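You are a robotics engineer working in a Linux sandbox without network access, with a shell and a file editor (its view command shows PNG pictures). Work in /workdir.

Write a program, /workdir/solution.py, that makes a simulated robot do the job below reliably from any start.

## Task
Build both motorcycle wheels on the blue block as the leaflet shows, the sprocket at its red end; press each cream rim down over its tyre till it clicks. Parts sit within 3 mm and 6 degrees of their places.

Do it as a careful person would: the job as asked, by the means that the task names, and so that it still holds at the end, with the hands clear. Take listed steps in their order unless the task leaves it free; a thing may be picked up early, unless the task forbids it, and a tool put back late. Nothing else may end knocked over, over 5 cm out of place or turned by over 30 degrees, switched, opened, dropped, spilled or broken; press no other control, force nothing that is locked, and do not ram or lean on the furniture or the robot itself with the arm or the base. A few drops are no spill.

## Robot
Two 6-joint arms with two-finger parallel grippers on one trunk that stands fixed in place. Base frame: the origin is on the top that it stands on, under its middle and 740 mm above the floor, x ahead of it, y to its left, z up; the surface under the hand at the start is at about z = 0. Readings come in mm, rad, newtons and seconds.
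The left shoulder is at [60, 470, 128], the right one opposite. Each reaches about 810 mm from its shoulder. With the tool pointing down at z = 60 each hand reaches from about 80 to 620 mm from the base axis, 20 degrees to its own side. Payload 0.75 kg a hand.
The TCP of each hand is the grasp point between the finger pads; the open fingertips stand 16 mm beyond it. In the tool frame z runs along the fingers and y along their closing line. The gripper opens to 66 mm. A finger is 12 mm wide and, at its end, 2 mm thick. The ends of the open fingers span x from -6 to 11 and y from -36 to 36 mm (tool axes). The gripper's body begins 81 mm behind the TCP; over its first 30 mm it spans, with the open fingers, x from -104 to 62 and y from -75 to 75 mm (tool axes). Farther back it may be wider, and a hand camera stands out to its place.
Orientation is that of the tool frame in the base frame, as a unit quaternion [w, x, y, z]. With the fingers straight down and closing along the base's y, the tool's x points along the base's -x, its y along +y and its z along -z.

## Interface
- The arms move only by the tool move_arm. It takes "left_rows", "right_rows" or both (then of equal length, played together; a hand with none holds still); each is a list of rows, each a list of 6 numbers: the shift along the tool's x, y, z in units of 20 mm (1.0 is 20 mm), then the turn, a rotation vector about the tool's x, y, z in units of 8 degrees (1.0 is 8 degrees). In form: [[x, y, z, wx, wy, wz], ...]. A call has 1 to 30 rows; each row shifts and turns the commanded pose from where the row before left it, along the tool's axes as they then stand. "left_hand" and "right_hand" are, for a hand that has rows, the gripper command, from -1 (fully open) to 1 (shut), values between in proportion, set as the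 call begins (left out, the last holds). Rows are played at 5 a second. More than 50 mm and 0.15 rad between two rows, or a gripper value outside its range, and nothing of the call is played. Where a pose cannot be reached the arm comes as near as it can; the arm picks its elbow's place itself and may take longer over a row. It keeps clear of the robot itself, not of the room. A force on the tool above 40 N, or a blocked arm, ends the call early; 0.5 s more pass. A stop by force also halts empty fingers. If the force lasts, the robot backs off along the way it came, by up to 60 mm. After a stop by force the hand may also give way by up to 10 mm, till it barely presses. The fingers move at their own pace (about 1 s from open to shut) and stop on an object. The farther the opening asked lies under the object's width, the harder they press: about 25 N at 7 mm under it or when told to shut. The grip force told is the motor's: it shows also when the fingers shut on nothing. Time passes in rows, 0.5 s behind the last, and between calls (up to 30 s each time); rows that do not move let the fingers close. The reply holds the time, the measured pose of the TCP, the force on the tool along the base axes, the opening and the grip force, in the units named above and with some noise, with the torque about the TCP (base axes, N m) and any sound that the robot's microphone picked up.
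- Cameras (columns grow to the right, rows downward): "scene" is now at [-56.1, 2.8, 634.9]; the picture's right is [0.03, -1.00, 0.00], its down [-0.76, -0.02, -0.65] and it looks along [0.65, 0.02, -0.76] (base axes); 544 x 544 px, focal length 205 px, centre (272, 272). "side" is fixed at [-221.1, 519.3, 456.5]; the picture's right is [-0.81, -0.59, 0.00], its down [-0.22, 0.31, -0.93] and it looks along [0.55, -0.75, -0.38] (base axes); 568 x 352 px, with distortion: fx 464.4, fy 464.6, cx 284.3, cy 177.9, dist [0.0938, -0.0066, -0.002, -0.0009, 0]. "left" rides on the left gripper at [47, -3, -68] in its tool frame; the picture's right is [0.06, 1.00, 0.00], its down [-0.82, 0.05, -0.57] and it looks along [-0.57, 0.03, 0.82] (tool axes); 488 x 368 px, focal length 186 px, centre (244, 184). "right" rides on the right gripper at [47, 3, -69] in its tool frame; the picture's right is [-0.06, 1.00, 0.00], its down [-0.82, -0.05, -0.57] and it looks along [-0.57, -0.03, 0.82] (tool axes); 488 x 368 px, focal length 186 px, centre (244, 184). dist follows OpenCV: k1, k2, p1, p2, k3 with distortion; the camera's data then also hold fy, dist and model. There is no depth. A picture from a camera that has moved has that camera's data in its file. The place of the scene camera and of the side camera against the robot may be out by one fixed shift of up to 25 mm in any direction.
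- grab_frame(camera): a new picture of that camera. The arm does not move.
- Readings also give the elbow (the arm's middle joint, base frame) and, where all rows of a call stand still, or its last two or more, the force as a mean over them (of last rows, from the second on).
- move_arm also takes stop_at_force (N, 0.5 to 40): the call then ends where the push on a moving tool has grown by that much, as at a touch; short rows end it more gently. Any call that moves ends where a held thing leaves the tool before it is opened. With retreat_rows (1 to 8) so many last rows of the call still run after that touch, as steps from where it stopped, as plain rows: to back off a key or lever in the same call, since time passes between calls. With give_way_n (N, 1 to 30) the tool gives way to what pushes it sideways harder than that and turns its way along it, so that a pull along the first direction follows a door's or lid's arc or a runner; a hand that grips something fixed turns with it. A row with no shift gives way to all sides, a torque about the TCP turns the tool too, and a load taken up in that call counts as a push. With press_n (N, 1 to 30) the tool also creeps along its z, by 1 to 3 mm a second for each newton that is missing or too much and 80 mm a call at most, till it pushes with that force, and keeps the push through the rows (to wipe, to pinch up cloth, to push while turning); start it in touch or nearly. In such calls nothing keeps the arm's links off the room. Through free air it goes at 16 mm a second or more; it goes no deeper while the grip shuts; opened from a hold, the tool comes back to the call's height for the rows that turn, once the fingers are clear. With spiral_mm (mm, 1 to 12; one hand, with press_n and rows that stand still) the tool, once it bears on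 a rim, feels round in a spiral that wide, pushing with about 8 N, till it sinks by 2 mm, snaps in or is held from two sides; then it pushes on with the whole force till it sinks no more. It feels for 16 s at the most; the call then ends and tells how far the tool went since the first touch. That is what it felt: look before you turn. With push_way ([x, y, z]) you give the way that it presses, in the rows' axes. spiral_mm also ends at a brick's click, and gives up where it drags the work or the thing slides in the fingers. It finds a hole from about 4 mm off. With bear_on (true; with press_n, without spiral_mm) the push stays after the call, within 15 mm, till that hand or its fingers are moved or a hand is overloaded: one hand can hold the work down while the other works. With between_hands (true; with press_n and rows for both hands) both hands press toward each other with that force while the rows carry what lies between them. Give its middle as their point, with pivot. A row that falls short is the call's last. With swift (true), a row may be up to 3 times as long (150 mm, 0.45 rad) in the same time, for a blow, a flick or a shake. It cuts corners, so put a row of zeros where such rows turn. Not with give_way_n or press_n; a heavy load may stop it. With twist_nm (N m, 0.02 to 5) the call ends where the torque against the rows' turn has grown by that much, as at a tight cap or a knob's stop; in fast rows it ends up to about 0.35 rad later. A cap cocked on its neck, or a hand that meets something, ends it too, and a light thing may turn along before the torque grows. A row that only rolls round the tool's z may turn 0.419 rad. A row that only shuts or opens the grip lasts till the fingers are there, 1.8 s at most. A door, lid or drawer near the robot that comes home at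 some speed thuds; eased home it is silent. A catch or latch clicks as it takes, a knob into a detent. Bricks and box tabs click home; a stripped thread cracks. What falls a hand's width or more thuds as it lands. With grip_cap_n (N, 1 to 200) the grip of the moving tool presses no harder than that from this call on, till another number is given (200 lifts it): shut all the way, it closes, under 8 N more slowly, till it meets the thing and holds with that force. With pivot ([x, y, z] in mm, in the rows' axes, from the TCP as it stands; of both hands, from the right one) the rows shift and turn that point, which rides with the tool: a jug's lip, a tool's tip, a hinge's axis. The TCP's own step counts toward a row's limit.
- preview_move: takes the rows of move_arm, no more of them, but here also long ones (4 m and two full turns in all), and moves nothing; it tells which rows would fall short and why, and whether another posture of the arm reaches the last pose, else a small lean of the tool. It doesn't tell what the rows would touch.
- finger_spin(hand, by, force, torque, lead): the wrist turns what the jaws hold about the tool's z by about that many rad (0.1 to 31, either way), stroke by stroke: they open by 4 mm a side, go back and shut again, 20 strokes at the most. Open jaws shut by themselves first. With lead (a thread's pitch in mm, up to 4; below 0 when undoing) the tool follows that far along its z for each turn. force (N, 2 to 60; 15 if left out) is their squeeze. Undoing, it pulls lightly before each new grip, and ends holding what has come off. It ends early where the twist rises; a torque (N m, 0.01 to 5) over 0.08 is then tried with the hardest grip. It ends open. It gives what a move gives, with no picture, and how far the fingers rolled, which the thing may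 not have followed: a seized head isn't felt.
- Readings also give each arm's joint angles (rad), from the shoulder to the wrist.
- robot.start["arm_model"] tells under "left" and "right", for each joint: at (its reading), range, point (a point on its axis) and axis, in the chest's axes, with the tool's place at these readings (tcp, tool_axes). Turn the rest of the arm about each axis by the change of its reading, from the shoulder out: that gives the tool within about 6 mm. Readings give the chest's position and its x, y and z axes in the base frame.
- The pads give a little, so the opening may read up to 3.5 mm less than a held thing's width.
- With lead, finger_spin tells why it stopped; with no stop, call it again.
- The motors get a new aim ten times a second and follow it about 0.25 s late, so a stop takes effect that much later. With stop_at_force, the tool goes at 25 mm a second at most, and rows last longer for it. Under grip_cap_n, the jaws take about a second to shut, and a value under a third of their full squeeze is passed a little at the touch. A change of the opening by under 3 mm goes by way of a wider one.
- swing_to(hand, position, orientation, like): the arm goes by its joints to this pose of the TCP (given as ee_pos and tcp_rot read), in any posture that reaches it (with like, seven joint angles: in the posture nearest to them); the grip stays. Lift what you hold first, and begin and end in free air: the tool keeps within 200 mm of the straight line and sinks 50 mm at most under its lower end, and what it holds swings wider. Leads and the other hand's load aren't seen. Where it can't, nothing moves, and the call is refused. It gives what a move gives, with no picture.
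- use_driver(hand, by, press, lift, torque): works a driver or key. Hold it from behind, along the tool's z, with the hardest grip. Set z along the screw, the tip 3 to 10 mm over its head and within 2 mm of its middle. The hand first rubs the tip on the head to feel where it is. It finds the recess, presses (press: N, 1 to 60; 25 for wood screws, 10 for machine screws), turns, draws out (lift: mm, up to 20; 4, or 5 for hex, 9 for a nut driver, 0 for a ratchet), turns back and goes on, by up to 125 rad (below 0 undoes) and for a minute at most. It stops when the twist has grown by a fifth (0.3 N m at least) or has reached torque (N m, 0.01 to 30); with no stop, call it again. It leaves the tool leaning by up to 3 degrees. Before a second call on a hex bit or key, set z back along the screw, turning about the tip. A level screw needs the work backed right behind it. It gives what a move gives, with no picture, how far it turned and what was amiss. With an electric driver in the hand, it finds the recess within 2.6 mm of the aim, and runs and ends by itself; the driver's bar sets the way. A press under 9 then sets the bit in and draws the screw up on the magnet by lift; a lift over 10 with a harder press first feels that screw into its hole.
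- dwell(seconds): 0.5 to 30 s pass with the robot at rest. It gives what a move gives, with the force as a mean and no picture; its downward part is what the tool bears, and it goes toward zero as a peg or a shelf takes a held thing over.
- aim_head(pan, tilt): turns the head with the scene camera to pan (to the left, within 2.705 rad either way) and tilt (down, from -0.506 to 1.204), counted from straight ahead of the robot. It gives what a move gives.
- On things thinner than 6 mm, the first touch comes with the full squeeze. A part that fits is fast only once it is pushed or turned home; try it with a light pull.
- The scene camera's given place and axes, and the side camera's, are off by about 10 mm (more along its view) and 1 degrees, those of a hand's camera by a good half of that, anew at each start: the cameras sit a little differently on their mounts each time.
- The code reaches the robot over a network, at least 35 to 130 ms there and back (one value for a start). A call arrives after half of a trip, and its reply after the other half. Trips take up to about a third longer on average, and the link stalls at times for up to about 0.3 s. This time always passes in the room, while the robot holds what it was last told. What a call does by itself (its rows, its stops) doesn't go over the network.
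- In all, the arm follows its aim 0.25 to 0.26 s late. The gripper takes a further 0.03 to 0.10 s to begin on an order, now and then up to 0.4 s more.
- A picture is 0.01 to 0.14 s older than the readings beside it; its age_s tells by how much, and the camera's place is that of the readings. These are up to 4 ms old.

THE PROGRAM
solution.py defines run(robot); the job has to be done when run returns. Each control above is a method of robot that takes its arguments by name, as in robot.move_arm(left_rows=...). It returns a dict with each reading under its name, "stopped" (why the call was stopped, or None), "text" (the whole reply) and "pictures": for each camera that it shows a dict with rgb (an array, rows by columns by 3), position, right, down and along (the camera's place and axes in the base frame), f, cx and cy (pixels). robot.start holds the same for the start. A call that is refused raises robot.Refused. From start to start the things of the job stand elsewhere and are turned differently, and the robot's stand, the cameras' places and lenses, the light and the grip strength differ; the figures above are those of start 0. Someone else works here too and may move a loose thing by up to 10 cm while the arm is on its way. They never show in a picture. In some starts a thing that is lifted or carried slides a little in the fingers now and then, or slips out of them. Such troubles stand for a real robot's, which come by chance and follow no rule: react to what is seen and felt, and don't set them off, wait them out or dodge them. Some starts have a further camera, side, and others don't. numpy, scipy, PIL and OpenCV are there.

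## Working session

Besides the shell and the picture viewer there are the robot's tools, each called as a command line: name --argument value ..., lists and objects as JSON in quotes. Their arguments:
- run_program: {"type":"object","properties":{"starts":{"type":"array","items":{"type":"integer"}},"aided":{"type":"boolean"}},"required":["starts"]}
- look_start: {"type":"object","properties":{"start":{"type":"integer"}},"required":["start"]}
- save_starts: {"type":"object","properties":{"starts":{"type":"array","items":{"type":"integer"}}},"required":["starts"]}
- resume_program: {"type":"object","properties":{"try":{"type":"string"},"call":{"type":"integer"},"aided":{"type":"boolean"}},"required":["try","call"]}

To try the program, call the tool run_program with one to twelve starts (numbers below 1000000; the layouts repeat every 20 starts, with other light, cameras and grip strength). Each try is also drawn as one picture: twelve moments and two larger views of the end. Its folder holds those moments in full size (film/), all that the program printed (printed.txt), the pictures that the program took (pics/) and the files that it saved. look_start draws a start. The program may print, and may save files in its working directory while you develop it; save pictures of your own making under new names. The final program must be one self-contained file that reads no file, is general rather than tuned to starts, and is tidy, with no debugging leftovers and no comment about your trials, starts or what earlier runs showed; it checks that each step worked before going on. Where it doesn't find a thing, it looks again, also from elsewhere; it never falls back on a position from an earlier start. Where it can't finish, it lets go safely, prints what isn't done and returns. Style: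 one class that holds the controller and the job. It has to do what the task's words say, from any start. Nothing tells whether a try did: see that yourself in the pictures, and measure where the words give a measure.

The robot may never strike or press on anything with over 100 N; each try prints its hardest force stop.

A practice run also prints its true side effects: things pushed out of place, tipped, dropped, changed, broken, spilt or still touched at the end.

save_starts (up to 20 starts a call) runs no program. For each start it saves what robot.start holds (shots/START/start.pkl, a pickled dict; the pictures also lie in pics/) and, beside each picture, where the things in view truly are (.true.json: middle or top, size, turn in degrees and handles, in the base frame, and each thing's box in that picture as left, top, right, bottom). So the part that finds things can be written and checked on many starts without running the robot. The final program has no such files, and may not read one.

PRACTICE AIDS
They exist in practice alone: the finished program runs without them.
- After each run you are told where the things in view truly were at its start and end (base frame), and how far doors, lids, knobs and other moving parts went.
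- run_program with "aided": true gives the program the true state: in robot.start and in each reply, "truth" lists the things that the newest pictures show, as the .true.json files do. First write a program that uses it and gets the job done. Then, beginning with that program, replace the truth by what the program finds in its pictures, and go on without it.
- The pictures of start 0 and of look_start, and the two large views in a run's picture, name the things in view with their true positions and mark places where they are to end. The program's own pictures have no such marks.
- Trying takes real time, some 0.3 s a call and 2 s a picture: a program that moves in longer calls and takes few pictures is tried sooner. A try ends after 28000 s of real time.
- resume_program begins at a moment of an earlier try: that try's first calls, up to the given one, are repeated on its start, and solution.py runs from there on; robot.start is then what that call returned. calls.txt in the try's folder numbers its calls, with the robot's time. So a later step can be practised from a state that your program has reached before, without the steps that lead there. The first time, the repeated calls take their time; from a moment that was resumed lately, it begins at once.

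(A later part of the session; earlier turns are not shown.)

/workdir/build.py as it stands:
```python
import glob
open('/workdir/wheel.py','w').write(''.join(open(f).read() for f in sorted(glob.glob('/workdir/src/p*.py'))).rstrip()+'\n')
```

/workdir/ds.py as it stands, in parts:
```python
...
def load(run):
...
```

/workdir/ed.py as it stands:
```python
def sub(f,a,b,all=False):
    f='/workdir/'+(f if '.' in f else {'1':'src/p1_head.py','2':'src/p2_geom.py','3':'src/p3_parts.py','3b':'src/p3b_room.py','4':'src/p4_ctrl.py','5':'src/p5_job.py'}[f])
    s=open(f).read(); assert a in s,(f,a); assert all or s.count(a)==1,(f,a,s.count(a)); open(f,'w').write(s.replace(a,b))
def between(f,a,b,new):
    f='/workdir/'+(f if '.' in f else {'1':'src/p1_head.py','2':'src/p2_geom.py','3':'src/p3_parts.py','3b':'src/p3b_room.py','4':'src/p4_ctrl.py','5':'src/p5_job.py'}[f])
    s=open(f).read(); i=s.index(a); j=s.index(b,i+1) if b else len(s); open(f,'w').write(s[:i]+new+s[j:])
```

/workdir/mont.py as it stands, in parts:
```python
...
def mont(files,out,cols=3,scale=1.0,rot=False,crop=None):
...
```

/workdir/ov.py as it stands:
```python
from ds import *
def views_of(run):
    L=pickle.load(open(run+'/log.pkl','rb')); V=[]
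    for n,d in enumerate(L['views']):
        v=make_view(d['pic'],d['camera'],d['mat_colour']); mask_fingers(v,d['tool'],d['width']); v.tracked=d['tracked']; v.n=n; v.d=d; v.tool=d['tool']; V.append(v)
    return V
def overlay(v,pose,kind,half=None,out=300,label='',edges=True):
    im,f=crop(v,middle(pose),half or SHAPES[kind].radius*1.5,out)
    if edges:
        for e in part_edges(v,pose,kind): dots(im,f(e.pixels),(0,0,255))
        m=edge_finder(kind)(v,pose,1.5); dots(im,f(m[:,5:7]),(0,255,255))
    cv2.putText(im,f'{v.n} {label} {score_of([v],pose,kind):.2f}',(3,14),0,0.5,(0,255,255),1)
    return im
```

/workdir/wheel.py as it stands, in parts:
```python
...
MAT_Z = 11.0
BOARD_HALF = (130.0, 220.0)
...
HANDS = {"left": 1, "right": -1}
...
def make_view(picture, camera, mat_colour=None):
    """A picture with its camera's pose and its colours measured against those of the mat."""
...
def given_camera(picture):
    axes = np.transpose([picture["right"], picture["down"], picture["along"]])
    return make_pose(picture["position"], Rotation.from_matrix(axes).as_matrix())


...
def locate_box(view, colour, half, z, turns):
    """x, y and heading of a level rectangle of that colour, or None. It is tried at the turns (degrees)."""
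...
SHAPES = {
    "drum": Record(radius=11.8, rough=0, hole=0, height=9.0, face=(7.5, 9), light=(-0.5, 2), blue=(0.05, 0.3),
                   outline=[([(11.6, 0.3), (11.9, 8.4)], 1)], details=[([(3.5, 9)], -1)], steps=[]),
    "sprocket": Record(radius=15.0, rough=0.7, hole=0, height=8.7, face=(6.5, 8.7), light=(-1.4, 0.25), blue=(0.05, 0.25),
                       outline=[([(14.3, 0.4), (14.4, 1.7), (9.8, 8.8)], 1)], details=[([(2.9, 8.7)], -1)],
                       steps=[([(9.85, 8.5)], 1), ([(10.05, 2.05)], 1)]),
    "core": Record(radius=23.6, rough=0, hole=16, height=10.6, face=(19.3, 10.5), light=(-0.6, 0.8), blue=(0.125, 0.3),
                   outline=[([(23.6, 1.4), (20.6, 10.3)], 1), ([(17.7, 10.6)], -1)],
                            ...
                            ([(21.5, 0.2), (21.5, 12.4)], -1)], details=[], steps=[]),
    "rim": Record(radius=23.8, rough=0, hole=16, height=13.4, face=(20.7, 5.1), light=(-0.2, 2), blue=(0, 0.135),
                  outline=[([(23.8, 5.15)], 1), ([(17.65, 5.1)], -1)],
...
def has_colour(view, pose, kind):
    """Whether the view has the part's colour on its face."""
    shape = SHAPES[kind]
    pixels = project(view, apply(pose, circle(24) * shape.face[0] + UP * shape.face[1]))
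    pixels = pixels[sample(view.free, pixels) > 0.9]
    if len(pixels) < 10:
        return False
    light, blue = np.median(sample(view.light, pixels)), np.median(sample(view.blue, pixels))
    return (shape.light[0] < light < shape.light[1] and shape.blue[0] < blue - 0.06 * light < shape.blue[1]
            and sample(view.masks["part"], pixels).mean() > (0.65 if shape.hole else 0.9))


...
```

```bash
cd /workdir && cat > e7.py <<'EOF'
from ed import *
sub('3','light=(-0.5, 2), blue=(0.05, 0.3)','light=(-0.6, 2), blue=(0.05, 0.3)')
sub('3','light=(-1.4, 0.25)','light=(-1.7, 0.3)')
sub('3','light=(-0.6, 0.8)','light=(-0.9, 0.9)')
sub('3','light=(-0.2, 2)','light=(-0.6, 2)')
sub('3','(0.65 if shape.hole else 0.9)','(0.65 if shape.hole else 0.85)')
EOF
python3 a7.py 2>&1 | tail -8; python3 e7.py && python3 build.py && python3 a7.py 2>&1 | tail -8
cat > t32.py <<'EOF'
from ov import *
import json,sys
lay=pickle.load(open('layouts.pkl','rb')); ims=[]
for s in list(range(20))+list(range(40,80)):
    st=pickle.load(open(f'shots/{s}/start.pkl','rb')); p=st['pictures']['scene']; v=make_view(p,given_camera(p))
    pl=locate_box(v,'mat',BOARD_HALF,MAT_Z,range(-30,31,2)); out=f'{s} '
    out+=str(None if pl is None else (pl-[*lay[s%20][0],0]).round(2))+' mat '+str(v.mat_colour)
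    for h in HANDS:
        p=st['pictures'][h]; w=make_view(p,given_camera(p)); out+=' | '+str(w.mat_colour)+' %d'%w.masks['mat'].sum()
    print(out); ims.append(cv2.resize(st['pictures']['left']['rgb'][...,::-1],(195,147),interpolation=cv2.INTER_AREA))
mont(ims,'v/a.png',cols=8)
EOF
python3 t32.py | tail -40
```

```text
 [-8.22 -5.27 -0.06  3.88  7.88]
 [-3.47 -0.87  1.27  5.08 16.6 ]
 [ 0.71  0.83  0.96  1.    1.  ]]
hover 145 [[ 0.06  0.18  0.64  4.06  7.79]
 [-4.38 -1.36  0.5   3.8   6.03]
 [-7.05 -0.27  0.53  3.28 11.96]
 [ 0.74  0.8   0.96  1.    1.  ]]
5 1.260586835861206
 [-8.22 -5.27 -0.06  3.88  7.88]
 [-3.47 -0.87  1.27  5.08 16.6 ]
 [ 0.71  0.83  0.96  1.    1.  ]]
hover 145 [[ 0.06  0.18  0.64  4.06  7.79]
 [-4.38 -1.36  0.5   3.8   6.03]
 [-7.05 -0.27  0.53  3.28 11.96]
 [ 0.74  0.8   0.96  1.    1.  ]]
6 1.4139563541412354
40 [19. 10.  0.] mat [ 0.4  -0.25  4.69] | [ 0.34 -0.26  4.83] 32106 | [ 0.34 -0.27  4.64] 40468
41 [27.  0.  0.] mat [ 0.39 -0.21  4.55] | [ 0.36 -0.24  4.66] 16042 | [ 0.34 -0.25  4.61] 42332
42 [-1. 22.  0.] mat [ 0.43 -0.19  4.71] | [ 0.36 -0.24  4.71] 16780 | [ 0.37 -0.24  4.61] 25627
43 [-3.  4.  0.] mat [ 0.37 -0.24  4.8 ] | [ 0.35 -0.26  4.66] 28733 | [ 0.33 -0.27  4.84] 32287
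44 [33. 10.  0.] mat [ 0.43 -0.11  4.53] | [ 0.43 -0.19  4.53] 17363 | [ 0.43 -0.21  4.68] 33798
45 [ 11. -10.   0.] mat [ 0.37 -0.19  4.69] | [ 0.39 -0.2   4.71] 8081 | [ 0.43 -0.16  4.64] 25753
46 [1. 6. 0.] mat [ 0.38 -0.24  4.54] | [ 0.37 -0.27  4.94] 10866 | [ 0.4  -0.23  4.75] 365
47 [-1. -2.  0.] mat [ 0.4  -0.22  4.67] | [ 0.36 -0.26  4.65] 9397 | [ 0.4  -0.23  4.64] 26115
48 [ 7. -2.  0.] mat [ 0.38 -0.14  4.93] | [ 0.4  -0.15  4.79] 27326 | [ 0.42 -0.14  4.74] 35772
49 [31. 18.  0.] mat [ 0.38 -0.21  4.66] | [ 0.34 -0.22  4.63] 21322 | [ 0.41 -0.18  4.73] 41962
50 [23.  2.  0.] mat [ 0.41 -0.19  4.48] | [ 0.46 -0.18  4.7 ] 16800 | [ 0.4  -0.16  4.36] 1024
51 [11. 18.  0.] mat [ 0.36 -0.22  4.89] | [ 0.39 -0.23  4.72] 28948 | [ 0.41 -0.2   4.74] 38152
52 [31. 18.  0.] mat [ 0.4  -0.22  4.51] | [ 0.37 -0.2   4.53] 21214 | [ 0.44 -0.18  4.51] 46371
53 [27.   14.    0.03] mat [ 0.39 -0.2   4.64] | [ 0.42 -0.18  4.75] 19112 | [ 0.37 -0.22  4.73] 24260
54 [ 47.   -10.     0.03] mat [ 0.41 -0.18  4.83] | [ 0.42 -0.18  4.79] 19625 | [ 0.4  -0.18  4.77] 25178
55 [ 13. -18.   0.] mat [ 0.4  -0.15  4.56] | [ 0.42 -0.15  4.7 ] 24732 | [ 0.41 -0.16  4.53] 39646
56 [ 11. -18.   0.] mat [ 0.42 -0.22  4.89] | [ 0.38 -0.21  4.9 ] 13573 | [ 0.42 -0.21  4.86] 1678
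57 [ 27. -10.   0.] mat [ 0.38 -0.22  4.6 ] | [ 0.48 -0.15  4.7 ] 13641 | [ 0.39 -0.2   4.57] 38745
58 [ 15. -14.   0.] mat [ 0.41 -0.21  4.57] | [ 0.44 -0.17  4.69] 12171 | [ 0.39 -0.22  4.46] 35211
59 [39. 18.  0.] mat [ 0.39 -0.19  4.77] | [ 0.4  -0.18  4.77] 25704 | [ 0.39 -0.14  4.72] 42335
60 [ 7. -2.  0.] mat [ 0.34 -0.28  4.51] | [ 0.4  -0.24  4.58] 32275 | [ 0.4  -0.25  4.63] 40097
61 [-1.   -4.    0.03] mat [ 0.4  -0.18  4.76] | [ 0.43 -0.18  4.76] 14904 | [ 0.45 -0.13  4.78] 3672
62 [19. 10.  0.] mat [ 0.39 -0.18  4.88] | [ 0.4 -0.2  4.7] 10682 | [ 0.38 -0.2   4.68] 30888
63 [17.  8.  0.] mat [ 0.36 -0.25  4.74] | [ 0.34 -0.27  4.74] 19133 | [ 0.39 -0.25  4.59] 30480
64 [  5. -14.   0.] mat [ 0.42 -0.18  4.7 ] | [ 0.44 -0.18  4.6 ] 17453 | [ 0.42 -0.17  4.66] 30828
65 [3. 2. 0.] mat [ 0.41 -0.17  4.85] | [ 0.39 -0.2   4.53] 1240 | [ 0.42 -0.14  4.68] 29045
66 [ -7. -14.   0.] mat [ 0.4  -0.21  4.65] | [ 0.38 -0.21  4.75] 14025 | [ 0.55 -0.25  4.6 ] 111
67 [-1. 10.  0.] mat [ 0.39 -0.21  4.65] | [ 0.37 -0.22  4.66] 11852 | [ 0.4  -0.2   4.64] 25085
68 [ 3. -2.  0.] mat [ 0.37 -0.24  4.9 ] | [ 0.38 -0.22  4.65] 26057 | [ 0.41 -0.2   4.82] 32762
69 [35. 14.  0.] mat [ 0.41 -0.14  4.51] | [ 0.4  -0.17  4.51] 22668 | [ 0.41 -0.16  4.48] 34720
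70 [ 31. -10.   0.] mat [ 0.41 -0.16  4.84] | [ 0.42 -0.17  4.95] 18784 | [ 0.38 -0.14  4.86] 1045
71 [11.  2.  0.] mat [ 0.41 -0.2   4.62] | [ 0.39 -0.2   4.55] 33071 | [ 0.38 -0.23  4.64] 41591
72 [15. -6.  0.] mat [ 0.31 -0.25  4.71] | [ 0.32 -0.23  4.61] 21283 | [ 0.31 -0.22  4.59] 38577
73 [ 11. -10.   0.] mat [ 0.37 -0.17  4.66] | [ 0.37 -0.18  4.66] 18061 | [ 0.41 -0.15  4.56] 22367
74 [ -9. -10.   0.] mat [ 0.37 -0.22  4.74] | [ 0.37 -0.22  4.77] 21350 | [ 0.4  -0.23  4.75] 30722
75 [17. -6.  0.] mat [ 0.35 -0.23  4.66] | [ 0.4  -0.2   4.66] 32186 | [ 0.37 -0.22  4.71] 40042
76 [-13.   2.   0.] mat [ 0.42 -0.17  4.67] | [ 0.35 -0.2   4.71] 13715 | [ 0.41 -0.17  4.62] 27843
77 [23. -2.  0.] mat [ 0.32 -0.25  4.67] | [ 0.39 -0.24  4.31] 14893 | [ 0.39 -0.2   4.64] 38944
78 [  3. -10.   0.] mat [ 0.42 -0.2   4.75] | [ 0.4  -0.21  4.68] 12909 | [ 0.39 -0.19  4.72] 32783
79 [19. 14.  0.] mat [ 0.36 -0.22  4.78] | [ 0.39 -0.19  4.64] 22124 | [ 0.38 -0.2   4.68] 40655
```

View /workdir/v/a.png

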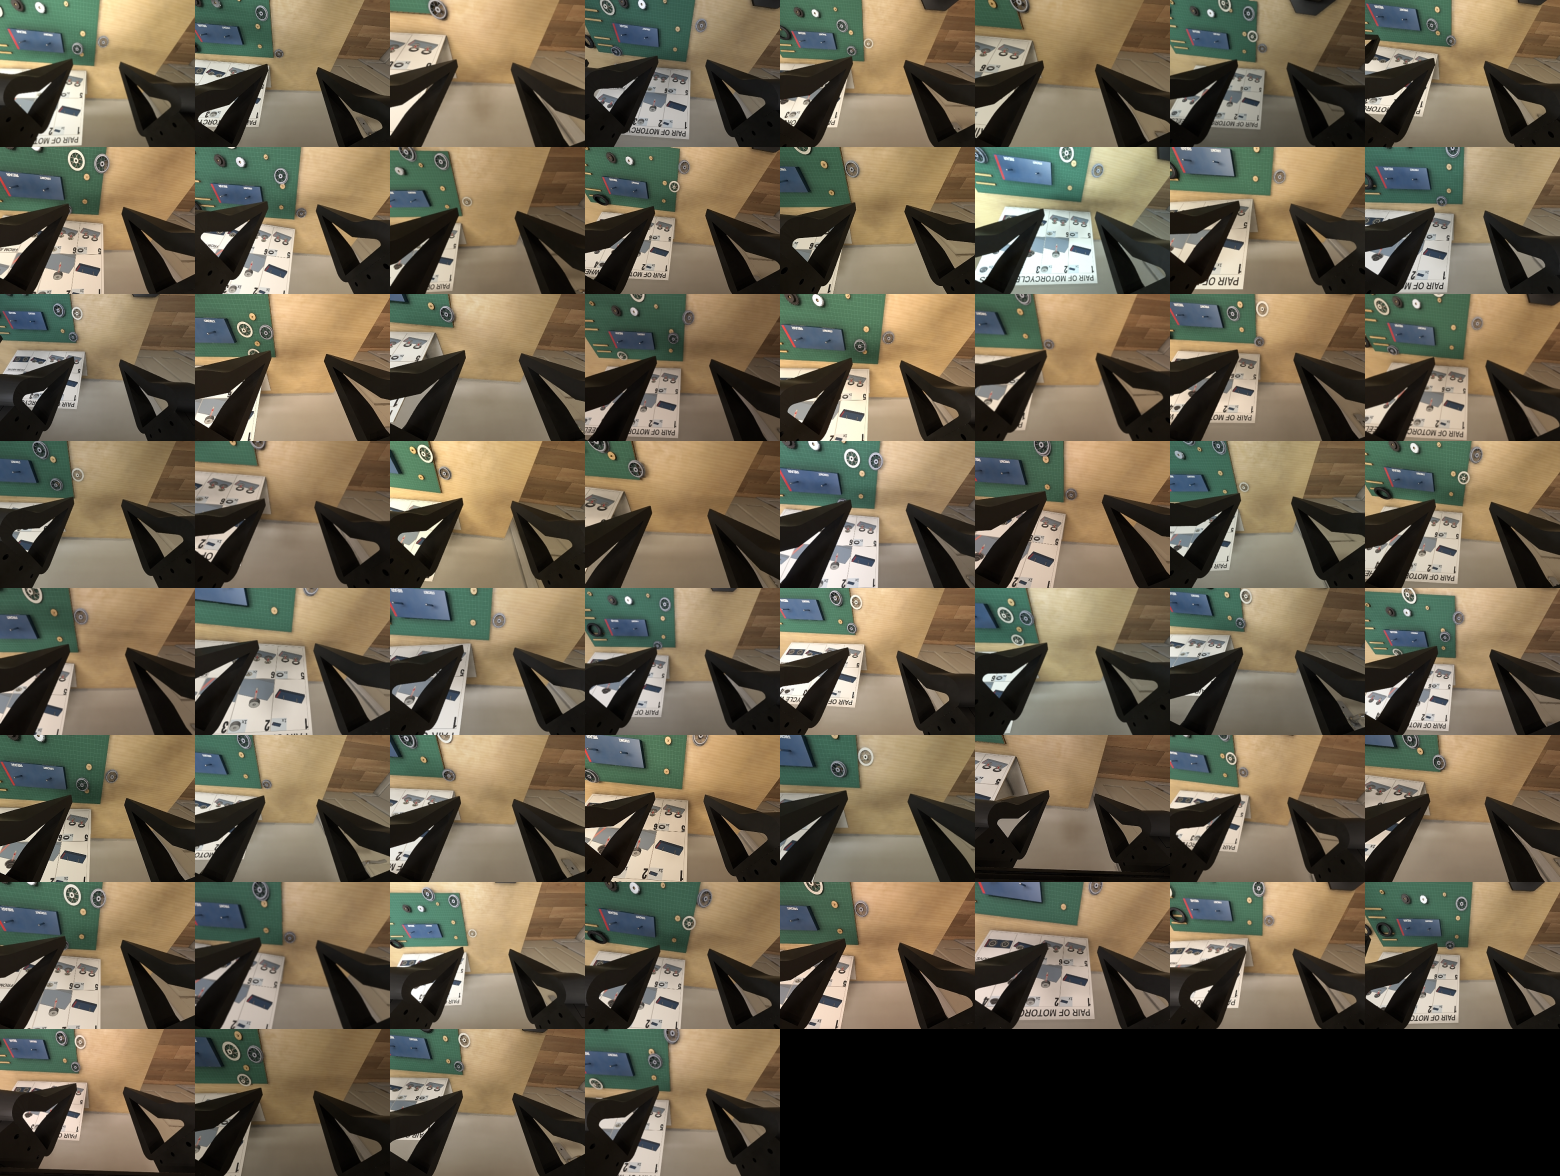

